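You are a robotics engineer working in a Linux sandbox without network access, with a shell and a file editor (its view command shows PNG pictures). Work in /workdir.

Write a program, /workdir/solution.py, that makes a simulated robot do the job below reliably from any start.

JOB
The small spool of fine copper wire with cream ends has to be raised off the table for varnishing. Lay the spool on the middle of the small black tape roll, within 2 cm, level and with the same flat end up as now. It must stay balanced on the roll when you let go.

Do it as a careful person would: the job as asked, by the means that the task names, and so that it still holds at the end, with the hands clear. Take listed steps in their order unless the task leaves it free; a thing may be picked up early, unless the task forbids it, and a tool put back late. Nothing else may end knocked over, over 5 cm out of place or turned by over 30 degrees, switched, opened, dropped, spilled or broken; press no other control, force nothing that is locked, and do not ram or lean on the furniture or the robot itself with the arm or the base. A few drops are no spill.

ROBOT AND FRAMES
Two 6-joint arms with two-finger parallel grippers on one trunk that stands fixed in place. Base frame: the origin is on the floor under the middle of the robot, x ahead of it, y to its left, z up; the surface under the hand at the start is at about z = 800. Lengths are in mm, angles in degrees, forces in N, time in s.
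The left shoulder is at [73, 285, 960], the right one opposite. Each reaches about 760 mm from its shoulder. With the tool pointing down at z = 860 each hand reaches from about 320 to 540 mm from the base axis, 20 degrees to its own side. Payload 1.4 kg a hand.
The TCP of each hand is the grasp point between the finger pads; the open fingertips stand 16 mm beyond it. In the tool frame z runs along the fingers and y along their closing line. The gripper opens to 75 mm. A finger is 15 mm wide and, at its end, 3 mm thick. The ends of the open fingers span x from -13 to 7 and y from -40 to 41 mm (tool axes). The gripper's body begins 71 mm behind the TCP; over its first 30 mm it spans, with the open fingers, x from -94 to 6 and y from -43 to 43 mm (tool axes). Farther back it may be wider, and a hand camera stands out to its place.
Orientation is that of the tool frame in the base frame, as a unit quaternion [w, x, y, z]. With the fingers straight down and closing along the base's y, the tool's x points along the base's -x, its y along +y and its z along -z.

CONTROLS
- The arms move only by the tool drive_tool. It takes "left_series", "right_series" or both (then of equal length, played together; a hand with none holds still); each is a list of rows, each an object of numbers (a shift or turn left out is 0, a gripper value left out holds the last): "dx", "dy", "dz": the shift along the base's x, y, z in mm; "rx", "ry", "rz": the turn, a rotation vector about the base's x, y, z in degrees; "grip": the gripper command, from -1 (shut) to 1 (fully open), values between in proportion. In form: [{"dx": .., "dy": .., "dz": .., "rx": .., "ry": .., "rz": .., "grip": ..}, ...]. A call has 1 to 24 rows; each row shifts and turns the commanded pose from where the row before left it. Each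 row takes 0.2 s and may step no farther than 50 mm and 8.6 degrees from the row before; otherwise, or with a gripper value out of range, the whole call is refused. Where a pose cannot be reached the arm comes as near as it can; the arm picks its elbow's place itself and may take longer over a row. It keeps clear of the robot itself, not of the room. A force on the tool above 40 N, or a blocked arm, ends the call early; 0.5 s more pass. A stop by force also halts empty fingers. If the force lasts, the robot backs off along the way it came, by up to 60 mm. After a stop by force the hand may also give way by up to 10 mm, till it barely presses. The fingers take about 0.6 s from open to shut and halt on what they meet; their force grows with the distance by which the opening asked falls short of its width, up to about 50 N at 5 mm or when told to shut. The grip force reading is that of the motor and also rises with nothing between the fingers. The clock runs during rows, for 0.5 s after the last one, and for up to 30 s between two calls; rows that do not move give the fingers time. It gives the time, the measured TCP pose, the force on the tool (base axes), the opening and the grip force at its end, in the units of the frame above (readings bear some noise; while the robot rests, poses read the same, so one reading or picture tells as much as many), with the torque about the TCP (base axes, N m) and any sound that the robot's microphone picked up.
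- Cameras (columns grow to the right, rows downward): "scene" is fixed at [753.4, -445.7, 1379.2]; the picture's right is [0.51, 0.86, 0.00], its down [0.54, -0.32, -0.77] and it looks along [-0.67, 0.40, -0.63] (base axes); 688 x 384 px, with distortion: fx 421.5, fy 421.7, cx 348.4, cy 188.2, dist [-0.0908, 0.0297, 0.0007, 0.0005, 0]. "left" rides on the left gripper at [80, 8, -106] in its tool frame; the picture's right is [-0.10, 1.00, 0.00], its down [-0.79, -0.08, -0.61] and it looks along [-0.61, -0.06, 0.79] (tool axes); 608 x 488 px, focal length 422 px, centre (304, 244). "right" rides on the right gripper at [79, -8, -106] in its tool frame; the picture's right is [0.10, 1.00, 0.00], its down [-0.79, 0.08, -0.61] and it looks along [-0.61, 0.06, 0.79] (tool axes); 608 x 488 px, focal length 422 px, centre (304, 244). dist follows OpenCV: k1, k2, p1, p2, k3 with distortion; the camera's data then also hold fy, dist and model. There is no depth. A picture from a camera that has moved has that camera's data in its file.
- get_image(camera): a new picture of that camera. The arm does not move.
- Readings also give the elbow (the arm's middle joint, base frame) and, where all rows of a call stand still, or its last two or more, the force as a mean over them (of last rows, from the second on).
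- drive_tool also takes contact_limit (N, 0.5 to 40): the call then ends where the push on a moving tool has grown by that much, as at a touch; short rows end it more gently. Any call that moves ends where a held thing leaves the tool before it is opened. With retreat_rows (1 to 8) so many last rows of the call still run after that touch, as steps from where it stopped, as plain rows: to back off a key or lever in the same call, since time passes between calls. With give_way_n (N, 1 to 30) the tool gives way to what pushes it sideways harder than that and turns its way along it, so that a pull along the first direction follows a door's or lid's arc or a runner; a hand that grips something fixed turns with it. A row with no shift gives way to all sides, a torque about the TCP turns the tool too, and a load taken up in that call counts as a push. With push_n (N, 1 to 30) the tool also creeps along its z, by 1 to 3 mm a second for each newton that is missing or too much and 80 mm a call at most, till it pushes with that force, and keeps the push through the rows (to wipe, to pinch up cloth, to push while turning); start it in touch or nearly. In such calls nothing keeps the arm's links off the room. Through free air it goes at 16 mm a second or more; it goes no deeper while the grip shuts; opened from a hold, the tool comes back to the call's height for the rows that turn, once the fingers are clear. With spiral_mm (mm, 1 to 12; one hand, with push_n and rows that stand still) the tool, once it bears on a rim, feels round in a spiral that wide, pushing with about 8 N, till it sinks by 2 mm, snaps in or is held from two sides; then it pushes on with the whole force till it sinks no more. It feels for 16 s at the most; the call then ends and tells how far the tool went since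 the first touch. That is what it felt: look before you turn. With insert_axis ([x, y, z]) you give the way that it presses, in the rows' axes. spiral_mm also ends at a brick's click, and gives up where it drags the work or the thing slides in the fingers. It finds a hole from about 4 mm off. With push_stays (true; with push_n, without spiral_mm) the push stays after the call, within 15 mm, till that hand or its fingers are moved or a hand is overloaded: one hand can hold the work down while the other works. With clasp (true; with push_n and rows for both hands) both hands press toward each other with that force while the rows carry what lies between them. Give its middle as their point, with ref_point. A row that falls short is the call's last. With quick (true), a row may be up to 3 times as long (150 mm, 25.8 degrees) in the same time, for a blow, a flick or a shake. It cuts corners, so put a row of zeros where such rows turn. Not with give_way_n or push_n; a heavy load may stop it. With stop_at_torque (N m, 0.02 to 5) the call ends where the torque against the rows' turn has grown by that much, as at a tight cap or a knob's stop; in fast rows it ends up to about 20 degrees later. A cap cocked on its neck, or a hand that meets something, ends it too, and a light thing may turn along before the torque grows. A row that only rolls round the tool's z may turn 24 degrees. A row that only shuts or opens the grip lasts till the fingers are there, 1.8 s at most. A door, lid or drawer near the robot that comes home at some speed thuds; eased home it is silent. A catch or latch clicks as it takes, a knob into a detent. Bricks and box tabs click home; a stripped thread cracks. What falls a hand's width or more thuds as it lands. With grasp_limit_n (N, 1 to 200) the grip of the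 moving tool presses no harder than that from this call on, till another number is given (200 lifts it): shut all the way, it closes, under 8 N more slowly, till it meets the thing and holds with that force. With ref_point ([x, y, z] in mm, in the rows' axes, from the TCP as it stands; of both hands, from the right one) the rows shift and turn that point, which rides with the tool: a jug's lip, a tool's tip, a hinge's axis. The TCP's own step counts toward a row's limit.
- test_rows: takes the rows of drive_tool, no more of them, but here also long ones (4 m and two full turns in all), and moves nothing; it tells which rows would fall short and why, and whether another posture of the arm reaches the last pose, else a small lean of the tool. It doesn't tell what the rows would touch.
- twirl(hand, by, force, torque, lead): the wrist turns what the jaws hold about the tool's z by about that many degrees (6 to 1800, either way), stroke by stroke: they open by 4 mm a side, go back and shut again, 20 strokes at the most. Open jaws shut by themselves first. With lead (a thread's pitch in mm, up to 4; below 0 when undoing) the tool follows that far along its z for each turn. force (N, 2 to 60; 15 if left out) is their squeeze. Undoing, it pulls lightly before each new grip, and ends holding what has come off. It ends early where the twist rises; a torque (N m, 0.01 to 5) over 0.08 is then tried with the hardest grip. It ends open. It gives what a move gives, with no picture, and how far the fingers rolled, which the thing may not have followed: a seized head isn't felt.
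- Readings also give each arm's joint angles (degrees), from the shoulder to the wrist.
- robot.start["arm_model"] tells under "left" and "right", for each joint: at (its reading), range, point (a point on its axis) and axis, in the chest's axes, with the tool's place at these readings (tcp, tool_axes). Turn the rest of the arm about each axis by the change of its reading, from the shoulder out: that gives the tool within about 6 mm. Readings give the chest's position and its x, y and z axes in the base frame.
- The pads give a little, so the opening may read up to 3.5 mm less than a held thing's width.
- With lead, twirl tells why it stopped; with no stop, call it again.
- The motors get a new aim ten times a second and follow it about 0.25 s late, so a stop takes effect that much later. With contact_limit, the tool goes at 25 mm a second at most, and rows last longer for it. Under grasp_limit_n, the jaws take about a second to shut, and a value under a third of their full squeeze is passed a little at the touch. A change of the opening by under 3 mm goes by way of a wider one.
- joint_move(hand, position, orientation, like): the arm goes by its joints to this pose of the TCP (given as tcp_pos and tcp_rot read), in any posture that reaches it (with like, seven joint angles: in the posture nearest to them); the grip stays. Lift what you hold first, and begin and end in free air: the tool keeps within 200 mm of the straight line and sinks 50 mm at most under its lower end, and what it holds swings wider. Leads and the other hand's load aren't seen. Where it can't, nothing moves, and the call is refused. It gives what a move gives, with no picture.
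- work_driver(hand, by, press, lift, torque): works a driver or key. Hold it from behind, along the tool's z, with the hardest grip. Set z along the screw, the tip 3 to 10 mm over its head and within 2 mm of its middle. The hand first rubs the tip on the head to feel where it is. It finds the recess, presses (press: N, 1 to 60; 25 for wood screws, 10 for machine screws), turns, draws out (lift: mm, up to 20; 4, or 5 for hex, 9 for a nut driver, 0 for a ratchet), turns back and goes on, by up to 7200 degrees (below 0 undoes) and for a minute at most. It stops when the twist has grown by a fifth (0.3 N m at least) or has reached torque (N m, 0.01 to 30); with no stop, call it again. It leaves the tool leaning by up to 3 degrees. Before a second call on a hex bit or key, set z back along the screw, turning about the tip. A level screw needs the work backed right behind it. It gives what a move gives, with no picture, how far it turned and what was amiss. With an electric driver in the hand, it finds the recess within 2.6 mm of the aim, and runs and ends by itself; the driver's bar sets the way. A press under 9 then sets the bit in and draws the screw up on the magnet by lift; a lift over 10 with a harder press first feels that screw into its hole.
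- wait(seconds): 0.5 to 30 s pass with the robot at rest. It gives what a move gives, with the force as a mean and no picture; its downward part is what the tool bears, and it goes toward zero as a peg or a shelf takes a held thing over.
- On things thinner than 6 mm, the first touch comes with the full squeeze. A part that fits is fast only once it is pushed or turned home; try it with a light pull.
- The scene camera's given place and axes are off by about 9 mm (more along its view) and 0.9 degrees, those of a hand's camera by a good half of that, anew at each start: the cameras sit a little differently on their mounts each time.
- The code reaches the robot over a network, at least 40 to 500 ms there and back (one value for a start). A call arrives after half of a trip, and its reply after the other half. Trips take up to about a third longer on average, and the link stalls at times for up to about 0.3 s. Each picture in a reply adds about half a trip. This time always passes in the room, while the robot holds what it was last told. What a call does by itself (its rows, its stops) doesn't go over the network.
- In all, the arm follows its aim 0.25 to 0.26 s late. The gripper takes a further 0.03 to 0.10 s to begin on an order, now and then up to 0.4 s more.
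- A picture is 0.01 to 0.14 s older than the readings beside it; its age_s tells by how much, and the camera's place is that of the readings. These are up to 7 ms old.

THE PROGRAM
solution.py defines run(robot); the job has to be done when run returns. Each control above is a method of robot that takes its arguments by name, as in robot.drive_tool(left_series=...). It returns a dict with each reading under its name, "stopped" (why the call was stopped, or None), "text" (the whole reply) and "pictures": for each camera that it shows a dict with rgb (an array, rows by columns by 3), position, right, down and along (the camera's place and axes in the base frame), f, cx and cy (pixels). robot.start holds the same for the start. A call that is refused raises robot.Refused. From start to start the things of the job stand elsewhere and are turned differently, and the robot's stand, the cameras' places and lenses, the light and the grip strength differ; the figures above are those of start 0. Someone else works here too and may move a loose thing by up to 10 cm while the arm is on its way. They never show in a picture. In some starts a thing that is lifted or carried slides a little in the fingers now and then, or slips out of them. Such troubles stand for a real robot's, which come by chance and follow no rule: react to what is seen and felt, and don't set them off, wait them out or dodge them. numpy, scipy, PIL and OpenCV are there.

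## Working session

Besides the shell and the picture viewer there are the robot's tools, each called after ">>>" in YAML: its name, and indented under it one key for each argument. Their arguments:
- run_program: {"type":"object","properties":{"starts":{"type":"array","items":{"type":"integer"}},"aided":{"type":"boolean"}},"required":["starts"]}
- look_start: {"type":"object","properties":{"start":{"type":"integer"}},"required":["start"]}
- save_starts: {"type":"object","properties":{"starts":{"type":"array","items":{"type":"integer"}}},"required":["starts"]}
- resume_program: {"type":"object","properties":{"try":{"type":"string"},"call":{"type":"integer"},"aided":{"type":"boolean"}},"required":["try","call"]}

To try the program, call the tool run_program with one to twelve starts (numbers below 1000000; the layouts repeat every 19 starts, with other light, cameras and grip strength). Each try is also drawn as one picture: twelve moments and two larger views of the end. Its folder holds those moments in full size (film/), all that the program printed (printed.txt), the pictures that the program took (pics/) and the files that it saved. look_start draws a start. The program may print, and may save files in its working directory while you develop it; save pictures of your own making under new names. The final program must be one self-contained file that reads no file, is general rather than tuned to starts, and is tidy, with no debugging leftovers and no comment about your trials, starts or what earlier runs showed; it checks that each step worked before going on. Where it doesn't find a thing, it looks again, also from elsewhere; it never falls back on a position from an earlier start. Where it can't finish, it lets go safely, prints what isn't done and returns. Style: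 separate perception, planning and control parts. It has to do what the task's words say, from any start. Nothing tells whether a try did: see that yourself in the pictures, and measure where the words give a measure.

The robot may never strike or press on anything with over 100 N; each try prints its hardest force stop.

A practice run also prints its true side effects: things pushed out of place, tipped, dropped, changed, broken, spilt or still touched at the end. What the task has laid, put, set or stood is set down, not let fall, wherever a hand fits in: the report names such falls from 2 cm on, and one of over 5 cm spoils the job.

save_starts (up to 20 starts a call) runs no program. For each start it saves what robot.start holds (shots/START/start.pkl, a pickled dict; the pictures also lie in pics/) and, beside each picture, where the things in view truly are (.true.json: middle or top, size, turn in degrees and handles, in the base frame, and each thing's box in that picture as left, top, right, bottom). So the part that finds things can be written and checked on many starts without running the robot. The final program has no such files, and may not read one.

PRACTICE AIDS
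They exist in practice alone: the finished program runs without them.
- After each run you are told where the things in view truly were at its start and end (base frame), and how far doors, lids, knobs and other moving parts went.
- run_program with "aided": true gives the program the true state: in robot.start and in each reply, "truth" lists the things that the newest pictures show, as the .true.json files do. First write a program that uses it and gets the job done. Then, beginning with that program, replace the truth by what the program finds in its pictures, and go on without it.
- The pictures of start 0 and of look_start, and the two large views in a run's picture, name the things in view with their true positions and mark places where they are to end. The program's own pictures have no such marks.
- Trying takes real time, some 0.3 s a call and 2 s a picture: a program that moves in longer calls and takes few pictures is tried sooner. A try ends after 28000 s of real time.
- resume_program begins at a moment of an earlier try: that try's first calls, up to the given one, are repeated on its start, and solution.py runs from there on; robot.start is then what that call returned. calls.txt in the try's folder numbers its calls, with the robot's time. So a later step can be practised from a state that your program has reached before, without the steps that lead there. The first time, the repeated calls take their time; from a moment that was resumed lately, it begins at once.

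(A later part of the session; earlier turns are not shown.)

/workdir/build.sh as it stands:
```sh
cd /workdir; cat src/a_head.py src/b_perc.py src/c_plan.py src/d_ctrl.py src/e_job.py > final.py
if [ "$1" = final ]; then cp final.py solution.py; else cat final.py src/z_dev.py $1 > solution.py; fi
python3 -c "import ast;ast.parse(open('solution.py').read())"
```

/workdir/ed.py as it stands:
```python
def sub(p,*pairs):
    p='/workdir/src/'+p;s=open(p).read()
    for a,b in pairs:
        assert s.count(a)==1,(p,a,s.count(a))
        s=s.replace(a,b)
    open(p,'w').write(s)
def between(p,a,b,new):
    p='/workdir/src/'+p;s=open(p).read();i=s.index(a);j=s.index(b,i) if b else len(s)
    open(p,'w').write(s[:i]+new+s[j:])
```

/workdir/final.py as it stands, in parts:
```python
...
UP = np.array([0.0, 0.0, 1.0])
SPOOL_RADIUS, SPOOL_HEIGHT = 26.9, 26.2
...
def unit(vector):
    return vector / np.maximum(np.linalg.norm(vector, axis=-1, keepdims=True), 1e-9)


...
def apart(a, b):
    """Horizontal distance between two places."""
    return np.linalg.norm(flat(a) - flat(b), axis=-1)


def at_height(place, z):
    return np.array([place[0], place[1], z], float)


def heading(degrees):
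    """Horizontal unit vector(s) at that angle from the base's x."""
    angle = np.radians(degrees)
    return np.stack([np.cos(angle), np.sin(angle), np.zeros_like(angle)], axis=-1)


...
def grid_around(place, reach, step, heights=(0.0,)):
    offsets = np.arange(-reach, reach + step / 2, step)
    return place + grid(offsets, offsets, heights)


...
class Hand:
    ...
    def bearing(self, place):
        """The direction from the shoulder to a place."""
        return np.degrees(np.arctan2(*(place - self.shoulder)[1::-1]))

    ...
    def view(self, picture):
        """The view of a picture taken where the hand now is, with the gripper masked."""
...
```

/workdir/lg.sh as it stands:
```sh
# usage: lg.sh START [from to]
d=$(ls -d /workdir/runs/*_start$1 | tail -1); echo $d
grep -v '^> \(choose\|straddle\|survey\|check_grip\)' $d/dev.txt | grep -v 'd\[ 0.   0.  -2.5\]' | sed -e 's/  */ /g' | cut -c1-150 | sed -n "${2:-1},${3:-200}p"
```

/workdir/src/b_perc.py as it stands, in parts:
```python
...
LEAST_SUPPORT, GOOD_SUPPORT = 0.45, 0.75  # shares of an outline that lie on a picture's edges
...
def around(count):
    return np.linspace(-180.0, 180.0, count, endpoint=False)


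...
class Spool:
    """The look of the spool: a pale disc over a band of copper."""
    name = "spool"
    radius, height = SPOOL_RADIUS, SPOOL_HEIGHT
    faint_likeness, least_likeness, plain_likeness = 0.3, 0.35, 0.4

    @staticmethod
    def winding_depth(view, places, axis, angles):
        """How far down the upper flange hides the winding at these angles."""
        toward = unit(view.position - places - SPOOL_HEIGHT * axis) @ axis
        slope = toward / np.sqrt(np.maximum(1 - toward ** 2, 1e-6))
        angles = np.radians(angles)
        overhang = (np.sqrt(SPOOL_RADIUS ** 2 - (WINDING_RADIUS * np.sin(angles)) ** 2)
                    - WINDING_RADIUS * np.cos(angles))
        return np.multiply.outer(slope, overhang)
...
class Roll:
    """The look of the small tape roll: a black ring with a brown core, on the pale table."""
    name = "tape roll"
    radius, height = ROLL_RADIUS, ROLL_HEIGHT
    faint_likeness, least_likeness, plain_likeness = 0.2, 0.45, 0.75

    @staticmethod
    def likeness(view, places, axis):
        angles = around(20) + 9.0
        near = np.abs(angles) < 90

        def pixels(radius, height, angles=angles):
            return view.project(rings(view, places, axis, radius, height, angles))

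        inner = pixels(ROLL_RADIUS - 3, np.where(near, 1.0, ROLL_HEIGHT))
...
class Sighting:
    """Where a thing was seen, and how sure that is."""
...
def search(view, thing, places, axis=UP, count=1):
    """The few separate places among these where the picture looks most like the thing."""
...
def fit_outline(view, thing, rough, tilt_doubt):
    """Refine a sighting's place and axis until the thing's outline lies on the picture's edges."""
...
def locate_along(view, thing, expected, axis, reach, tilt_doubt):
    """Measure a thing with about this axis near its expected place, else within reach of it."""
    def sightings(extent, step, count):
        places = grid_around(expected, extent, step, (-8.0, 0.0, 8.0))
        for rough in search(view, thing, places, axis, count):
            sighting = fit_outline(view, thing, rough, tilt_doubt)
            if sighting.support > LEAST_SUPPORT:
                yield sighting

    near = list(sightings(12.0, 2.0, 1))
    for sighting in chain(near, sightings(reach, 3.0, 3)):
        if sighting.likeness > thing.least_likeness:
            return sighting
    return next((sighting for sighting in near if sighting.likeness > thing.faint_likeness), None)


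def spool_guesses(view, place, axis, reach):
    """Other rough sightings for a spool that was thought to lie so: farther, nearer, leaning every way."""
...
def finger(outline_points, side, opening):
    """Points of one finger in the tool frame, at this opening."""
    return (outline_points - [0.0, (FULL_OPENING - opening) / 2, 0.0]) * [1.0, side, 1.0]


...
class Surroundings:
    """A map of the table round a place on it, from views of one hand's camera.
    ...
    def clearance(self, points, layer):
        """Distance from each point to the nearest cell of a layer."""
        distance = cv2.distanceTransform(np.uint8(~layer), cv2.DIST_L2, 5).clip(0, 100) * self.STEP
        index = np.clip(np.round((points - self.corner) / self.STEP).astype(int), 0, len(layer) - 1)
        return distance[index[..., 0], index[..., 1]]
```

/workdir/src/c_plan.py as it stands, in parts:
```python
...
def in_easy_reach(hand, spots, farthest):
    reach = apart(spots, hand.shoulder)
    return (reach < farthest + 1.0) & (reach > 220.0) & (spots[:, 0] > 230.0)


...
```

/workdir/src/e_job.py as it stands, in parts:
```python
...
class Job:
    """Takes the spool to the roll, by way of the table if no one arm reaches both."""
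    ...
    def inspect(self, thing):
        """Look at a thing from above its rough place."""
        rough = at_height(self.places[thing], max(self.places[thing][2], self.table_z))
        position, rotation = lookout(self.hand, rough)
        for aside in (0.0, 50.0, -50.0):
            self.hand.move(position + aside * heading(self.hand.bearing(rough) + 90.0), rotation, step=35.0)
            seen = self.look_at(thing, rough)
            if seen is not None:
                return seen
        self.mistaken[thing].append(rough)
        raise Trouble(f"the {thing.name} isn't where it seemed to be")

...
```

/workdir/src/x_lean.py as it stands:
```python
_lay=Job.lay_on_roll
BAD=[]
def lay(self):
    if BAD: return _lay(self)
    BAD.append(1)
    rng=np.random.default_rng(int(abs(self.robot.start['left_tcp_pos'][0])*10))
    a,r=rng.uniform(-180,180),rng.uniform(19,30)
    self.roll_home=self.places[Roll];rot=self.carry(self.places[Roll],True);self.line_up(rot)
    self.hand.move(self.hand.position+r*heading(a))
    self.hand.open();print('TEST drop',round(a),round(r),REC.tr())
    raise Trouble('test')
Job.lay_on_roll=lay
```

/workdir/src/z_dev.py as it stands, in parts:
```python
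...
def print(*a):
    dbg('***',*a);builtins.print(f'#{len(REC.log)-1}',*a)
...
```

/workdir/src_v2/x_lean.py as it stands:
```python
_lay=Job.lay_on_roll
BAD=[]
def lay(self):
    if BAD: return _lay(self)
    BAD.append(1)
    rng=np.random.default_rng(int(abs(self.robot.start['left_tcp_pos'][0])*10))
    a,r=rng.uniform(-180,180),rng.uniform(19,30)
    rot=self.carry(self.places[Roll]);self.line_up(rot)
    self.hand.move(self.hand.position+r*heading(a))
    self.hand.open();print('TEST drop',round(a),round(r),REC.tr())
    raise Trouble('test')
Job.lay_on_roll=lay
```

```bash
cd /workdir && cat > p4.py <<'EOF'
from ed import *
between('b_perc.py','def spool_guesses(','def finger(','''def spool_guesses(view, place, axis, reach):
    """Other guesses for a spool thought to lie so (farther, nearer, leaning), with their tilt's doubt."""
    middle = place + SPOOL_HEIGHT / 2 * axis
    for depth in (11.0, 0.0, -11.0, 22.0):
        yield Sighting(place + depth * unit(middle - view.position), axis), 3.0
    for lean in unit(UP + 0.45 * heading(around(8))):
        places = grid_around(middle - SPOOL_HEIGHT / 2 * lean, min(reach, 60.0), 3.0, (0.0, 8.0))
        for rough in search(view, Spool, places, lean):
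            yield rough, 15.0


def locate(view, thing, expected, axis=UP, reach=130.0, tilt_doubt=1.0):
    """Measure a thing; None if it isn't seen. Where a spool fits badly, other guesses are tried."""
    seen = locate_along(view, thing, expected, axis, reach, tilt_doubt)
    if thing is not Spool or (seen is not None and seen.support > GOOD_SUPPORT):
        return seen
    for rough, doubt in spool_guesses(view, expected if seen is None else seen.place, axis, reach):
        other = fit_outline(view, Spool, fit_outline(view, Spool, rough, doubt), doubt)
        if other.likeness > Spool.least_likeness and other.support > (seen.support + 0.05 if seen else 0.6):
            seen = other
            if seen.support > GOOD_SUPPORT + 0.05:
                break
    return seen


''')
EOF
python3 p4.py && sh build.sh && OMP_NUM_THREADS=1 OPENBLAS_NUM_THREADS=1 python3 reg.py 8; grep -H "tape roll: \[" runs/0{08,09,1?}_*/dev.txt | awk '$NF<0.75' | cut -c6-130
```

```text
  low 009_start2 34 tape roll exp[426.8 -59.3 803. ] [ 292.2 -156.1  798.3] [ 0.3 -0.1] l0.71 s0.49
  low 010_start8 84 tape roll exp[324.1  77.4 794. ] [319.9  79.9 811.9] [0.  0.1] l0.60 s0.54
  low 010_start8 102 tape roll exp[317.1  79.  801.7] [318.6  78.9 799.5] [0.1 0. ] l0.33 s0.61
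013_start15 43 spool exp[519.3 142.6 809.1] | None -> [519.  142.2 809.1] [15.9  9.9] l0.87 s0.85
013_start16 88 spool exp[ 521.4 -114.2  797. ] | [ 515.8 -115.7  805.8] [-1.2 -2.6] l0.88 s0.57 -> [ 520.1 -111.7  797.6] [0.1 0.5] l0.83 s0.86
013_start16 90 spool exp[ 515.1 -117.3  805.4] | [ 512.9 -117.9  805.7] [ 3.1 -2. ] l0.86 s0.54 -> [ 520.  -115.8  797.5] [1.3 2.9] l0.85 s0.85
732 [198.7 191.6]
009_start12/dev.txt:   #77 tape roll: [534.4 -84.3 799.1] axis [ 0.1 -0. ] like 0.56 sup 0.70
010_start6/dev.txt:   #3 tape roll: [233.6  39.4 816.1] axis [-2.6 -4.8] like 1.00 sup 0.67
010_start8/dev.txt:   #64 tape roll: [317.7  80.  801.1] axis [ 0.1 -0.2] like 0.54 sup 0.67
010_start8/dev.txt:   #100 tape roll: [317.1  79.  801.7] axis [ 0.1 -0.1] like 0.50 sup 0.66
011_start8/dev.txt:   #41 tape roll: [319.6  81.2 799.2] axis [ 0.1 -0.2] like 0.47 sup 0.74
011_start8/dev.txt:   #43 tape roll: [320.5  82.4 799. ] axis [ 0.2 -0.2] like 0.50 sup 0.66
012_start18/dev.txt:   #152 tape roll: [425.9  -0.4 803.8] axis [ 0.6 -0.5] like 0.51 sup 0.65grep: runs/008_*/dev.txt: No such file or directory
```

```bash
cd /workdir && cat > p5.py <<'EOF'
from ed import *
sub('b_perc.py',
("    def sightings(extent, step, count):","    def sightings(extent, step, count, least_support):"),
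("if sighting.support > LEAST_SUPPORT:","if sighting.support > least_support:"),
("sightings(12.0, 2.0, 1))","sightings(12.0, 2.0, 1, LEAST_SUPPORT))"),
("sightings(reach, 3.0, 3))","sightings(reach, 3.0, 3, thing.support_elsewhere))"),
("0.3, 0.35, 0.4\n","0.3, 0.35, 0.4\n    support_elsewhere = LEAST_SUPPORT\n"),
("0.2, 0.45, 0.75\n","0.2, 0.45, 0.75\n    support_elsewhere = 0.6\n"))
EOF
python3 p5.py && sh build.sh src/x_lean.py; sh lg.sh 14 38 125
```

```text
/workdir/runs/013_start14
#31 t34.3 l d[-7. 1.9 0. ] -> [372.7, 4.2, 847.6] F[5.1, -2.8, -1.8] w53.1 S[376, 13, 838] t1 R[375, 15, 807] 
 #32 spool: [374.7 0.7 829.6] axis [ 0.1 -0.2] like 0.88 sup 0.88
 #32 tape roll: [374.1 2.3 804.6] axis [-0. 0.2] like 0.99 sup 0.99
#33 t36.0 l d[-11.8 18.5 0. ] -> [357.1, 21.9, 845.3] F[2.9, -3.9, -1.4] w53.1 S[359, 29, 836] t2 R[375, 15, 807] 
#34 t38.3 l d[0. 0. 0.] -> [360.5, 19.8, 850.3] F[3.09, -3.85, -0.72] w75.1 S[361, 31, 813] t0 R[458, -92, 807] 
*** TEST drop 123 22 S[361, 31, 813] t0 R[458, -92, 807]
*** Trouble: test.
> clear_hand
#36 t41.5 l d[ 0. 0. 79.7] -> [361.5, 19.9, 926.9] F[0.2, -0.3, -2.6] w75.1 S[361, 31, 813] t0 R[458, -92, 807] 
 {'spool': array([362.6, 16.4, 804.6]), 'tape roll': array([374.1, 2.3, 804.6])}
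#37 t42.8 l d[-46.4 40.9 3.1] -> [317.6, 59.9, 935.4] F[6.2, -5.5, 1.9] w75.1 S[361, 31, 813] t0 R[458, -92, 807] 
 #38 spool: [364.1 19.7 804.2] axis [-0.2 1.2] like 0.97 sup 0.93
#39 t44.1 l d[ 9.4 -12.9 -5.4] -> [323.9, 50.4, 931.3] F[-4.1, 3, -0.4] w75.1 S[361, 31, 813] t0 R[458, -92, 807] 
 #40 tape roll: [464.5 -99.6 802.7] axis [ 0.1 -0.1] like 1.00 sup 1.00
> put_roll_back
#41 t46.3 l d[-8.3 15.8 -1.3] -> [319.2, 62.7, 929.5] F[5.1, -4.8, 1.7] w75.1 S[361, 31, 813] t0 R[458, -92, 807] 
 #42 spool: [363.7 22.4 803.5] axis [-0. 0.1] like 0.96 sup 0.94
> shift
#43 t47.6 l d[-3.5 3.7 0.5] -> [315.5, 65.8, 929.8] F[2.3, -2.9, 1] w75.1 S[361, 31, 813] t0 R[458, -92, 807] 
#45 t48.7 l d[0.2 0.6 0.2] -> [314.4, 66.6, 929.9] F[2.5, -3.1, 1.2] w75.1 S[361, 31, 813] t0 R[458, -92, 807] 
 #46 spool: [363.7 22.7 803.4] axis [-0. -0.1] like 0.94 sup 0.94
> pick_up
 yaw off 0 pitch 20
#49 t51.3 l d[ 32.5 -28.9 -55.2] -> [342.6, 41.2, 876.3] F[-3.3, 3.2, -0.5] w75.1 S[361, 31, 813] t0 R[458, -92, 807] 
 #50 spool: [361.6 20.7 803.9] axis [ 0.3 -0.3] like 0.92 sup 0.92
#51 t53.7 l d[ 9.9 -12.2 -28.4] -> [353.2, 30.2, 848.7] F[-3.3, 3.8, 1] w75.1 S[361, 31, 813] t0 R[458, -92, 807] 
 #52 spool: [360.6 19.1 804. ] axis [-0. -0.] like 0.89 sup 0.90
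#53 t56.0 l d[ 4.5 -8.4 -25.2] -> [359.5, 21.9, 824.4] F[-2.9, 2.8, 1.2] w75.1 S[361, 31, 813] t0 R[458, -92, 807] 
 #54 spool: [359.7 18.7 804.2] axis [-0.2 -0.3] like 0.83 sup 0.84
#55 t59.3 l d[0. 0. 0.] -> [361.2, 19.5, 824.2] F[-1.92, 2.17, 0.73] w52.9 S[362, 31, 813] t0 R[458, -92, 807] 
 #56 spool: [360.6 19.1 804.6] axis [0.2 0.4] like 0.74 sup 0.92
#57 t61.1 l d[ 0. 0. 28.1] -> [355.7, 23.8, 837.2] F[1.2, 1.4, -3.9] w52.5 S[356, 35, 825] t2 R[458, -92, 807] 
#58 t62.1 l d[ 0. 0. 15.8] -> [357, 23.1, 852.7] F[-1.8, 2.3, -3.7] w52.5 S[357, 34, 841] t2 R[458, -92, 807] 
 grip [ 7.1 -0.6 18.2] [-20.2 0. -53.6] mount [ 1.7 2.2 -1.1] lean [1.7 1.5 0. ]
> set_down
> carry
 yaw off 0 pitch 20
 way [[356, 23, 29], [412, 91, 29]]
 #61 spool: [355.6 22.9 832.8] axis [ 2.4 -0.9] like 0.84 sup 0.91
#62 t65.0 l d[55.1 68.1 -0.3] -> [408.8, 86.6, 857.1] F[4.4, -2.8, -4] w52.5 S[406, 94, 845] t0 R[458, -92, 807] 
 #63 spool: [408.6 86.2 836.6] axis [0.1 0.1] like 0.82 sup 0.93
#64 t66.8 l d[ 3. 4.3 -21.1] -> [415.1, 89.8, 846.4] F[-0.6, -0.9, 0.4] w52.5 S[413, 97, 836] t2 R[458, -92, 807] 
> let_go
#76 t82.6 l d[0. 0. 0.] -> [419.6, 89.6, 821] F[-1.84, 0.74, 1.78] w75.0 S[413, 100, 813] t0 R[458, -92, 807] 
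#77 t84.6 l d[-17.2 9.4 46. ] -> [402.8, 98.3, 859.4] F[6.5, -3, -1.9] w75.0 S[413, 100, 813] t0 R[458, -92, 807] 
> clear_hand
#79 t88.0 l d[ 0. 0. 70.6] -> [399.6, 101.2, 928.2] F[1.4, -1, -1.2] w75.0 S[413, 100, 813] t0 R[458, -92, 807] 
 {'spool': array([416. , 91.2, 803.5]), 'tape roll': array([464.7, -99.9, 803.2])}
#80 t90.7 l d[-179.6 138.8 51.8] -> [223.3, 236, 985.6] F[2.8, -1.3, 2.4] w75.0 S[413, 100, 813] t0 R[458, -92, 807] 
#81 t93.3 r d[183.4 110.8 -48.4] -> [399.8, -132.7, 929.8] F[-3.5, -2.8, -1.2] w75.1 S[413, 100, 813] t0 R[458, -92, 807] 
 #82 tape roll: [460.3 -96.4 794. ] axis [0.6 2.3] like 1.00 sup 1.00
> put_roll_back
#83 t96.7 r d[-29.4 173.9 0.2] -> [373.2, 41.7, 932.9] F[-7, -7.2, -2] w75.1 S[413, 100, 813] t0 R[458, -92, 807] 
 #84 spool: [418.9 100.1 797.4] axis [-0.1 0.1] like 0.86 sup 0.94
> shift
#85 t98.8 r d[-43.7 -84.8 -2.9] -> [327.3, -37.8, 925.4] F[2.8, 3.9, 0.5] w75.1 S[413, 100, 813] t0 R[458, -92, 807] 
#87 t100.6 r d[ 76.8 -83.3 4.6] -> [404.5, -122.4, 933.1] F[-4.9, -1.1, -1.3] w75.1 S[413, 100, 813] t0 R[458, -92, 807] 
 #88 tape roll: [462.7 -93.8 796.7] axis [1.1 0.3] like 1.00 sup 1.00
> pick_up
 yaw off 0 pitch 20
#91 t103.3 r d[ 40.9 19. -64.4] -> [444.8, -103.9, 869.7] F[-5.3, -2.8, -0.6] w75.1 S[413, 100, 813] t0 R[458, -92, 807] 
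 #92 tape roll: [464. -94.3 798.6] axis [-0.7 0.1] like 1.00 sup 1.00
#93 t105.7 r d[ 7.3 4.1 -27.9] -> [456.1, -98.2, 848.3] F[-0.1, -0.1, 1.5] w75.1 S[413, 100, 813] t0 R[458, -92, 807] 
 #94 tape roll: [462.9 -94.6 798.2] axis [ 0.1 -0.2] like 1.00 sup 1.00
#95 t107.3 r d[-4.2 -2.2 -6.6] -> [452, -100.3, 839.3] F[4.1, 3.2, 1.1] w75.1 S[413, 100, 813] t0 R[458, -92, 807] 
 #96 tape roll: [463.1 -94.4 798.6] axis [-0.4 0. ] like 1.00 sup 1.00
#97 t109.5 r d[ 7.6 4.3 -21.8] -> [455.2, -98.6, 816.1] F[0.6, 0, 0.9] w75.1 S[413, 100, 813] t0 R[458, -92, 807] 
 #98 tape roll: [462.8 -94.2 798.4] axis [-0.3 0. ] like 1.00 sup 1.00
#99 t110.9 r d[4.3 2.8 1.3] -> [461.6, -93.9, 817.3] F[1.8, 1, 1.1] w75.1 S[413, 100, 813] t0 R[458, -92, 807] 
 #100 tape roll: [462.2 -93.7 798.5] axis [ 0.2 -0.1] like 1.00 sup 1.00
#101 t115.5 r d[0. 0. 0.] -> [462.7, -95, 816.9] F[-1.23, -0.66, 0.98] w34.1 S[413, 100, 813] t0 R[458, -93, 808] 
 #102 tape roll: [463.2 -95. 798.4] axis [-0.3 0.2] like 1.00 sup 1.00
#103 t117.1 r d[ 0. 0. 14.] -> [460.4, -95.9, 821.1] F[-1, -1.6, -1.8] w34.1 S[413, 100, 813] t0 R[456, -94, 811] 
#104 t118.1 r d[ 0. 0. 10.] -> [459.4, -96.8, 827.6] F[0.2, 0.6, -1.3] w34.1 S[413, 100, 813] t0 R[454, -95, 818] 
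 grip [ 6.1 -0.1 17.5] [-20. 0.2 -53.7] mount [ 5.8 5. -3.8] lean [ 1.9 -1.6 -0. ]
> set_down
> carry
 yaw off 0 pitch 20
 way [[459, -97, 12], [418, -48, 12], [376, 2, 12]]
 #107 tape roll: [459.7 -96.7 808.7] axis [0.7 0.7] like 1.00 sup 1.00
#108 t120.7 r d[-41.9 48.8 1.3] -> [421.2, -49.1, 833.7] F[4.7, 4.3, -0.7] w34.1 S[413, 100, 813] t0 R[417, -48, 824] 
 #109 tape roll: [422. -48.7 814.7] axis [-0.2 0.1] like 1.00 sup 1.00
#110 t123.0 r d[-45.4 50.3 -4.7] -> [376.5, 2.5, 830.9] F[3.6, 2.4, -0.1] w34.1 S[413, 100, 813] t0 R[371, 4, 820] 
 #111 tape roll: [376.9 2.5 812.4] axis [ 0.2 -0.1] like 1.00 sup 1.00
#112 t124.4 r d[-0.4 -0.7 -2.4] -> [375, 1.7, 828.9] F[2.8, 1.4, 0.9] w34.1 S[413, 100, 813] t0 R[369, 3, 819] 
> let_go
#118 t132.6 r d[0. 0. 0.] -> [376.4, 4.4, 825.2] F[-0.6, -0.96, 1.42] w75.2 S[413, 100, 813] t0 R[372, 6, 807] 
#119 t134.7 r d[-13.2 -12.9 46.5] -> [363, -9.6, 860.7] F[4.8, 2.7, -0.8] w75.2 S[413, 100, 813] t0 R[372, 6, 807] 
```

```bash
cd /workdir && cat > p6.py <<'EOF'
from ed import *
sub('e_job.py',("""            if seen is not None:
                return seen
        self.mistaken""","""            if seen is not None:
                self.mistaken[thing].clear()
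                return seen
        self.mistaken"""))
EOF
python3 p6.py; cat > src/x_moved.py <<'EOF'
_lay=Job.lay_on_roll
BAD=[]
def lay(self):
    if not BAD:
        BAD.append(1)
        rng=np.random.default_rng(int(abs(self.robot.start['left_tcp_pos'][0])*10))
        R=self.places[Roll];S=Surroundings(at_height(R,self.table_z),200.,self.views,[R])
        for _ in range(200):
            a,r=rng.uniform(-180,180),rng.uniform(40,100);p=R+r*heading(a)
            if S.clearance(p,S.taken|S.unseen)>35 and in_easy_reach(self.hand,p[None],540)[0] and apart(p,self.held_place)>55: break
        self.places[Roll]=p;print('TEST fake roll place',round(a-self.hand.bearing(R)),round(r))
    return _lay(self)
Job.lay_on_roll=lay
EOF
sh build.sh src/x_moved.py
```

```text
(no output)
```

>>> run_program:
  starts: [19,20,24,25,29,32]
  aided: true

```text
start 19: the program ran to its end; ended at 105 s after 67 calls; force stops 0; side effects: none; picture: runs/014_start19/film.png
truly, at the start (base frame, mm): copper crossover coil middle [328.0, -32.0, 813.0], turned -174.0 degrees; small black tape roll middle [443.0, -229.0, 807.0], turned -95.0 degrees; blue tape roll middle [350.0, -312.0, 818.0], turned -90.0 degrees; short walnut brace middle [550.0, -270.0, 815.0], turned -74.0 degrees; maple glue block middle [520.0, 50.0, 816.0], turned 0.0 degrees; bamboo glue block middle [560.0, -25.0, 816.0], turned -62.0 degrees; sanding block middle [545.0, -150.0, 815.0], turned -114.0 degrees; blue shop rag middle [601.0, -444.0, 801.0]; glue dish middle [680.0, 50.0, 817.0], turned -90.0 degrees
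truly, at the end (base frame, mm): copper crossover coil middle [448.0, -230.0, 828.0], turned 148.0 degrees; small black tape roll middle [443.0, -229.0, 807.0], turned -95.0 degrees; blue tape roll middle [350.0, -312.0, 818.0], turned -90.0 degrees; short walnut brace middle [550.0, -270.0, 815.0], turned -74.0 degrees; sanding block middle [545.0, -150.0, 815.0], turned -114.0 degrees; bamboo glue block middle [560.0, -25.0, 816.0], turned -62.0 degrees; blue shop rag middle [601.0, -444.0, 801.0]; bamboo panel middle [695.0, -135.0, 809.0], turned -90.0 degrees; maple glue block middle [520.0, 50.0, 816.0], turned 0.0 degrees; glue dish middle [680.0, 50.0, 817.0], turned -90.0 degrees; felt waxing block middle [850.0, -210.0, 814.0], turned -70.0 degrees; green trigger clamp middle [585.0, 290.0, 817.0], turned -90.0 degrees; green trigger clamp jaw middle [632.0, 243.0, 814.0], slid to 120.0 (shut 0.0, open 150.0)
truly, parts that move: green trigger clamp jaw slides from 0 (shut) to 150 (open) mm: 120 at the start, 120 to 120 on the way, 120 at the end; green trigger clamp release button slides from 0 (shut) to 5 (open) mm: -0 at the start, -0 to -0 on the way, -0 at the end; green trigger clamp trigger turns from 0 (shut) to 22 (open) degrees: -0 at the start, -0 to -0 on the way, -0 at the end
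#17 TEST fake roll place 114 75
#67 Done: the spool lies on the tape roll, 6.0 mm off the roll's middle and tilted by 0.4 degrees.

start 20: the program ran to its end; ended at 83 s after 60 calls; force stops 0; side effects: none; picture: runs/014_start20/film.png
truly, at the start (base frame, mm): copper crossover coil middle [431.0, 295.0, 813.0], turned -39.0 degrees; small black tape roll middle [322.0, 102.0, 807.0], turned -37.0 degrees; blue tape roll middle [350.0, -120.0, 818.0], turned -90.0 degrees; front parallel clamp handle middle [213.0, 627.0, 844.0], turned to 0.0 degrees (shut -2880.0, open 2880.0); maple glue block middle [520.0, 0.0, 816.0], turned 0.0 degrees; sponge middle [525.0, 428.0, 816.0]; front parallel clamp release button middle [160.0, 674.0, 844.0], slid to -0.0 (shut 0.0, open 5.0); bamboo glue block middle [560.0, -75.0, 816.0], turned -62.0 degrees; grey water bowl middle [540.0, 548.0, 830.0], turned -90.0 degrees; sanding block middle [545.0, -200.0, 815.0], turned -114.0 degrees; side parallel clamp jaw middle [120.0, 724.0, 886.0], slid to 626.3 (shut 0.0, open 660.0); front parallel clamp jaw middle [170.0, 726.0, 844.0], slid to 444.9 (shut 0.0, open 600.0); green trigger clamp middle [585.0, 240.0, 817.0], turned -90.0 degrees; side parallel clamp release button middle [68.0, 715.0, 886.0], slid to -0.0 (shut 0.0, open 5.0); green trigger clamp release button middle [637.0, 131.0, 814.0], slid to -0.0 (shut 0.0, open 5.0); green trigger clamp jaw middle [632.0, 193.0, 814.0], slid to 120.0 (shut 0.0, open 150.0)
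truly, at the end (base frame, mm): copper crossover coil middle [323.0, 100.0, 828.0], turned -81.0 degrees; small black tape roll middle [322.0, 102.0, 807.0], turned -37.0 degrees; blue tape roll middle [350.0, -120.0, 818.0], turned -90.0 degrees; maple glue block middle [520.0, 0.0, 816.0], turned 0.0 degrees; bamboo glue block middle [560.0, -75.0, 816.0], turned -62.0 degrees; green trigger clamp release button middle [637.0, 131.0, 814.0], slid to -0.0 (shut 0.0, open 5.0); green trigger clamp jaw middle [632.0, 193.0, 814.0], slid to 120.0 (shut 0.0, open 150.0); sanding block middle [545.0, -200.0, 815.0], turned -114.0 degrees; short walnut brace middle [550.0, -320.0, 815.0], turned -74.0 degrees; green trigger clamp middle [585.0, 240.0, 817.0], turned -90.0 degrees; green trigger clamp trigger middle [684.0, 151.0, 813.0], turned to -0.0 degrees (shut 0.0, open 22.0); sponge middle [525.0, 428.0, 816.0]; glue dish middle [680.0, 0.0, 817.0], turned -90.0 degrees
truly, parts that move: front parallel clamp handle turns from -2880 (shut) to 2880 (open) degrees: 0 at the start, 0 to 0 on the way, 0 at the end; front parallel clamp release button slides from 0 (shut) to 5 (open) mm: -0 at the start, -0 to -0 on the way, -0 at the end; side parallel clamp jaw slides from 0 (shut) to 660 (open) mm: 626.3 at the start, 626.3 to 626.3 on the way, 626.3 at the end; front parallel clamp jaw slides from 0 (shut) to 600 (open) mm: 444.9 at the start, 444.9 to 444.9 on the way, 444.9 at the end; side parallel clamp release button slides from 0 (shut) to 5 (open) mm: -0 at the start, -0 to -0 on the way, -0 at the end; green trigger clamp release button slides from 0 (shut) to 5 (open) mm: -0 at the start, -0 to -0 on the way, -0 at the end; green trigger clamp jaw slides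 from 0 (shut) to 150 (open) mm: 120 at the start, 120 to 120 on the way, 120 at the end; green trigger clamp trigger turns from 0 (shut) to 22 (open) degrees: -0 at the start, -0 to -0 on the way, -0 at the end
#10 Trouble: the spool has been moved.
#30 TEST fake roll place 129 77
#60 Done: the spool lies on the tape roll, 2.4 mm off the roll's middle and tilted by 0.7 degrees.

start 24: the program ran to its end; ended at 87 s after 70 calls; force stops 0; side effects: none; picture: runs/014_start24/film.png
truly, at the start (base frame, mm): copper crossover coil middle [390.0, 224.0, 813.0], turned -115.0 degrees; small black tape roll middle [404.0, 18.0, 807.0], turned 158.0 degrees; blue tape roll middle [400.0, -123.0, 818.0], turned -90.0 degrees; maple glue block middle [570.0, 0.0, 816.0], turned 0.0 degrees; sponge middle [575.0, 428.0, 816.0]; bamboo glue block middle [610.0, -75.0, 816.0], turned -62.0 degrees; green trigger clamp middle [635.0, 240.0, 817.0], turned -90.0 degrees; sanding block middle [595.0, -200.0, 815.0], turned -114.0 degrees; green trigger clamp jaw middle [682.0, 193.0, 814.0], slid to 120.0 (shut 0.0, open 150.0); front parallel clamp handle middle [263.0, 627.0, 844.0], turned to 0.0 degrees (shut -2880.0, open 2880.0); green trigger clamp release button middle [687.0, 131.0, 814.0], slid to -0.0 (shut 0.0, open 5.0); grey water bowl middle [590.0, 548.0, 830.0], turned -90.0 degrees; long trigger clamp release button middle [213.0, 667.0, 1081.0], slid to -0.0 (shut 0.0, open 5.0)
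truly, at the end (base frame, mm): copper crossover coil middle [404.0, 14.0, 828.0], turned -163.0 degrees; small black tape roll middle [404.0, 18.0, 807.0], turned 158.0 degrees; blue tape roll middle [400.0, -123.0, 818.0], turned -90.0 degrees; maple glue block middle [570.0, 0.0, 816.0], turned 0.0 degrees; bamboo glue block middle [610.0, -75.0, 816.0], turned -62.0 degrees; sanding block middle [595.0, -200.0, 815.0], turned -114.0 degrees; green trigger clamp release button middle [687.0, 131.0, 814.0], slid to -0.0 (shut 0.0, open 5.0); green trigger clamp jaw middle [682.0, 193.0, 814.0], slid to 120.0 (shut 0.0, open 150.0); glue dish middle [730.0, 0.0, 817.0], turned -90.0 degrees; green trigger clamp middle [635.0, 240.0, 817.0], turned -90.0 degrees; short walnut brace middle [600.0, -320.0, 815.0], turned -74.0 degrees; bamboo panel middle [745.0, -185.0, 809.0], turned -90.0 degrees
truly, parts that move: green trigger clamp jaw slides from 0 (shut) to 150 (open) mm: 120 at the start, 120 to 120 on the way, 120 at the end; front parallel clamp handle turns from -2880 (shut) to 2880 (open) degrees: 0 at the start, 0 to 0 on the way, 0 at the end; green trigger clamp release button slides from 0 (shut) to 5 (open) mm: -0 at the start, -0 to -0 on the way, -0 at the end; long trigger clamp release button slides from 0 (shut) to 5 (open) mm: -0 at the start, -0 to -0 on the way, -0 at the end; green trigger clamp trigger turns from 0 (shut) to 22 (open) degrees: -0 at the start, -0 to -0 on the way, -0 at the end; front parallel clamp release button slides from 0 (shut) to 5 (open) mm: -0 at the start, -0 to -0 on the way, -0 at the end; front parallel clamp jaw slides from 0 (shut) to 600 (open) mm: 444.9 at the start, 444.9 to 444.9 on the way, 444.9 at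 the end; long trigger clamp trigger turns from 0 (shut) to 22 (open) degrees: -0 at the start, -0 to -0 on the way, -0 at the end
#9 Trouble: the spool has been moved.
#29 TEST fake roll place 50 54
#70 Done: the spool lies on the tape roll, 3.0 mm off the roll's middle and tilted by 1.0 degrees.

start 25: the program ran to its end; ended at 60 s after 47 calls; force stops 0; side effects: none; picture: runs/014_start25/film.png
truly, at the start (base frame, mm): copper crossover coil middle [374.0, -30.0, 813.0], turned -106.0 degrees; small black tape roll middle [244.0, 27.0, 807.0], turned -68.0 degrees; blue tape roll middle [319.0, -200.0, 818.0], turned -90.0 degrees; maple glue block middle [520.0, 0.0, 816.0], turned 0.0 degrees; sanding block middle [545.0, -200.0, 815.0], turned -114.0 degrees; bamboo glue block middle [560.0, -75.0, 816.0], turned -62.0 degrees; short walnut brace middle [550.0, -320.0, 815.0], turned -74.0 degrees; green trigger clamp jaw middle [632.0, 193.0, 814.0], slid to 120.0 (shut 0.0, open 150.0); green trigger clamp release button middle [637.0, 131.0, 814.0], slid to -0.0 (shut 0.0, open 5.0); green trigger clamp middle [585.0, 240.0, 817.0], turned -90.0 degrees; sponge middle [525.0, 428.0, 816.0]; glue dish middle [680.0, 0.0, 817.0], turned -90.0 degrees; bamboo panel middle [695.0, -185.0, 809.0], turned -90.0 degrees; green trigger clamp trigger middle [684.0, 151.0, 813.0], turned to -0.0 degrees (shut 0.0, open 22.0)
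truly, at the end (base frame, mm): copper crossover coil middle [244.0, 29.0, 828.0], turned -85.0 degrees; small black tape roll middle [244.0, 28.0, 807.0], turned -68.0 degrees; blue tape roll middle [319.0, -200.0, 818.0], turned -90.0 degrees; maple glue block middle [520.0, 0.0, 816.0], turned 0.0 degrees; sponge middle [525.0, 428.0, 816.0]; sanding block middle [545.0, -200.0, 815.0], turned -114.0 degrees; green trigger clamp middle [585.0, 240.0, 817.0], turned -90.0 degrees; green trigger clamp release button middle [637.0, 131.0, 814.0], slid to -0.0 (shut 0.0, open 5.0); green trigger clamp jaw middle [632.0, 193.0, 814.0], slid to 120.0 (shut 0.0, open 150.0)
truly, parts that move: green trigger clamp jaw slides from 0 (shut) to 150 (open) mm: 120 at the start, 120 to 120 on the way, 120 at the end; green trigger clamp release button slides from 0 (shut) to 5 (open) mm: -0 at the start, -0 to -0 on the way, -0 at the end; green trigger clamp trigger turns from 0 (shut) to 22 (open) degrees: -0 at the start, -0 to -0 on the way, -0 at the end; long trigger clamp release button slides from 0 (shut) to 5 (open) mm: -0 at the start, -0 to -0 on the way, -0 at the end
#17 TEST fake roll place -50 69
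#47 Done: the spool lies on the tape roll, 2.6 mm off the roll's middle and tilted by 1.2 degrees.

start 29: the program ran to its end; ended at 67 s after 58 calls; force stops 0; side effects: none; picture: runs/014_start29/film.png
truly, at the start (base frame, mm): copper crossover coil middle [408.0, 177.0, 813.0], turned 105.0 degrees; small black tape roll middle [372.0, 6.0, 807.0], turned -156.0 degrees; blue tape roll middle [450.0, -140.0, 818.0], turned -90.0 degrees; front parallel clamp handle middle [313.0, 577.0, 844.0], turned to 0.0 degrees (shut -2880.0, open 2880.0); maple glue block middle [620.0, -50.0, 816.0], turned 0.0 degrees; green trigger clamp middle [685.0, 190.0, 817.0], turned -90.0 degrees; bamboo glue block middle [660.0, -125.0, 816.0], turned -62.0 degrees; front parallel clamp release button middle [260.0, 624.0, 844.0], slid to -0.0 (shut 0.0, open 5.0)
truly, at the end (base frame, mm): copper crossover coil middle [375.0, 3.0, 828.0], turned 75.0 degrees; small black tape roll middle [372.0, 6.0, 807.0], turned -156.0 degrees; blue tape roll middle [450.0, -140.0, 818.0], turned -90.0 degrees; maple glue block middle [620.0, -50.0, 816.0], turned 0.0 degrees; bamboo glue block middle [660.0, -125.0, 816.0], turned -62.0 degrees; sanding block middle [645.0, -250.0, 815.0], turned -114.0 degrees; green trigger clamp jaw middle [732.0, 143.0, 814.0], slid to 120.0 (shut 0.0, open 150.0); green trigger clamp middle [685.0, 190.0, 817.0], turned -90.0 degrees
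truly, parts that move: front parallel clamp handle turns from -2880 (shut) to 2880 (open) degrees: 0 at the start, 0 to 0 on the way, 0 at the end; front parallel clamp release button slides from 0 (shut) to 5 (open) mm: -0 at the start, -0 to -0 on the way, -0 at the end; green trigger clamp release button slides from 0 (shut) to 5 (open) mm: -0 at the start, -0 to -0 on the way, -0 at the end; green trigger clamp jaw slides from 0 (shut) to 150 (open) mm: 120 at the start, 120 to 120 on the way, 120 at the end; green trigger clamp trigger turns from 0 (shut) to 22 (open) degrees: -0 at the start, -0 to -0 on the way, -0 at the end
#25 TEST fake roll place 79 84
#58 Done: the spool lies on the tape roll, 3.2 mm off the roll's middle and tilted by 0.4 degrees.

start 32: the program ran to its end; ended at 67 s after 60 calls; force stops 0; side effects: none; picture: runs/014_start32/film.png
truly, at the start (base frame, mm): copper crossover coil middle [429.0, 100.0, 813.0], turned -29.0 degrees; small black tape roll middle [461.0, -204.0, 807.0], turned -98.0 degrees; blue tape roll middle [450.0, -299.0, 818.0], turned -90.0 degrees; front parallel clamp handle middle [313.0, 627.0, 844.0], turned to 0.0 degrees (shut -2880.0, open 2880.0); front parallel clamp release button middle [260.0, 674.0, 844.0], slid to -0.0 (shut 0.0, open 5.0); side parallel clamp jaw middle [220.0, 724.0, 886.0], slid to 626.3 (shut 0.0, open 660.0); sanding block middle [645.0, -200.0, 815.0], turned -114.0 degrees; short walnut brace middle [650.0, -320.0, 815.0], turned -74.0 degrees; sponge middle [625.0, 428.0, 816.0]; bamboo glue block middle [660.0, -75.0, 816.0], turned -62.0 degrees; maple glue block middle [620.0, 0.0, 816.0], turned 0.0 degrees; grey water bowl middle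 [640.0, 548.0, 830.0], turned -90.0 degrees
truly, at the end (base frame, mm): copper crossover coil middle [467.0, -203.0, 828.0], turned -67.0 degrees; small black tape roll middle [463.0, -204.0, 807.0], turned -98.0 degrees; blue tape roll middle [450.0, -299.0, 818.0], turned -90.0 degrees; sanding block middle [645.0, -200.0, 815.0], turned -114.0 degrees; front parallel clamp handle middle [313.0, 627.0, 844.0], turned to 0.0 degrees (shut -2880.0, open 2880.0); short walnut brace middle [650.0, -320.0, 815.0], turned -74.0 degrees; bamboo glue block middle [660.0, -75.0, 816.0], turned -62.0 degrees; front parallel clamp release button middle [260.0, 674.0, 844.0], slid to -0.0 (shut 0.0, open 5.0); maple glue block middle [620.0, 0.0, 816.0], turned 0.0 degrees; side parallel clamp jaw middle [220.0, 724.0, 886.0], slid to 626.3 (shut 0.0, open 660.0); bamboo panel middle [795.0, -185.0, 809.0], turned -90.0 degrees; sponge middle [625.0, 428.0, 816.0]; blue shop rag middle [701.0, -494.0, 801.0]; glue dish middle [780.0, 0.0, 817.0], turned -90.0 degrees; grey water bowl middle [640.0, 548.0, 830.0], turned -90.0 degrees
truly, parts that move: front parallel clamp handle turns from -2880 (shut) to 2880 (open) degrees: 0 at the start, 0 to 0 on the way, 0 at the end; front parallel clamp release button slides from 0 (shut) to 5 (open) mm: -0 at the start, -0 to -0 on the way, -0 at the end; side parallel clamp jaw slides from 0 (shut) to 660 (open) mm: 626.3 at the start, 626.3 to 626.3 on the way, 626.3 at the end; green trigger clamp jaw slides from 0 (shut) to 150 (open) mm: 120 at the start, 120 to 120 on the way, 120 at the end; front parallel clamp jaw slides from 0 (shut) to 600 (open) mm: 444.9 at the start, 444.9 to 444.9 on the way, 444.9 at the end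; green trigger clamp release button slides from 0 (shut) to 5 (open) mm: -0 at the start, -0 to -0 on the way, -0 at the end; green trigger clamp trigger turns from 0 (shut) to 22 (open) degrees: -0 at the start, -0 to -0 on the way, -0 at the end
#25 TEST fake roll place 46 69
#60 Done: the spool lies on the tape roll, 6.2 mm off the roll's middle and tilted by 0.5 degrees.
```

```bash
cd /workdir && sh lg.sh 19 28 75 | tail -42; sh build.sh
```

```text
/workdir/runs/014_start19
 #22 spool: [363.6 -99.6 845.4] axis [-0.3 -0.2] like 0.78 sup 0.96
 top [-4.4 0.7 -4.8]
#23 t36.9 r d[ 41.1 -67.9 -4.2] -> [400.1, -169.6, 865.2] F[-7.3, -2.4, -3.1] w52.5 S[400, -166, 861] t0 R[443, -229, 807] 
> line_up
 #24 spool: [ 402.4 -168.2 845.4] axis [-0.5 -0. ] like 0.88 sup 0.95
 #24 tape roll: [ 441.8 -233.5 797.5] axis [-0.2 -0. ] like 0.99 sup 1.00
> carry
 yaw off 0 pitch 20
 way [[402, -168, 45], [442, -234, 45]]
 #27 spool: [ 402.7 -168.2 845.5] axis [-0.5 -0.1] like 0.86 sup 0.95
 top [-4.7 0.5 -5. ]
#28 t42.7 r d[ 39.1 -64.8 -4.3] -> [439.5, -232.8, 860.9] F[-5.6, -0.6, -2.4] w53.0 S[439, -231, 853] t3 R[443, -229, 807] 
 #29 spool: [ 442.5 -231.7 837.5] axis [-3.1 -0.5] like 0.91 sup 0.98
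 #29 tape roll: [ 445.6 -230.8 797.2] axis [-0. 0.1] like 0.99 sup 0.95
#30 t45.6 r d[ 4.4 1.1 -13.2] -> [444.1, -232.2, 848.9] F[-3.5, -0.3, -2.5] w53.0 S[444, -231, 841] t1 R[443, -229, 807] 
 #31 spool: [ 445.9 -231.5 825.3] axis [-0.3 -0.1] like 0.91 sup 0.96
 #31 tape roll: [ 445.1 -230.3 798. ] axis [-0.1 0.1] like 1.00 sup 1.00
 #42 spool: [ 451.3 -231.3 812.1] axis [0.5 0. ] like 0.88 sup 0.94
#43 t65.5 r d[ 0. 0. 15.2] -> [449, -232, 836.2] F[-1.1, 0, -1.9] w53.0 S[448, -230, 828] t1 R[443, -229, 808] 
#44 t66.9 r d[ 0. 0. 14.6] -> [442, -233.7, 843.1] F[-0.5, 0.5, -5.9] w53.0 S[441, -232, 834] t3 R[443, -229, 807] 
#45 t68.3 r d[0. 0. 8.7] -> [444, -233.1, 852.5] F[-0.8, 0.2, -5.3] w53.0 S[443, -231, 844] t3 R[443, -229, 807] 
> line_up
 #46 spool: [ 444.6 -232.5 829. ] axis [2.5 0.3] like 0.89 sup 0.94
 #46 tape roll: [ 445.3 -230.7 798.3] axis [-0.1 0.1] like 1.00 sup 0.99
 #61 spool: [ 450. -231.5 812.6] axis [0.7 0. ] like 0.90 sup 0.95
> let_go
#62 t95.6 r d[0. 0. 0.] -> [450.5, -231.9, 832.6] F[-0.08, 0.02, 1.09] w75.0 S[448, -230, 828] t0 R[443, -229, 807] 
#63 t98.1 r d[-15.4 -2.9 47.5] -> [432.2, -235.4, 870.8] F[1.1, -0.7, -1] w75.0 S[448, -230, 828] t0 R[443, -229, 807] 
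> check_result
 #65 spool: [ 450.9 -232.7 812.4] axis [-0.2 0.3] like 0.91 sup 0.91
> clear_hand
#67 t104.7 r d[ 0. 0. 58.8] -> [432.6, -234.9, 929.3] F[-1.3, 0.2, -2.5] w75.0 S[448, -230, 828] t0 R[443, -229, 807] 
*** Done: the spool lies on the tape roll, 6.0 mm off the roll's middle and tilted by 0.4 degrees.
```

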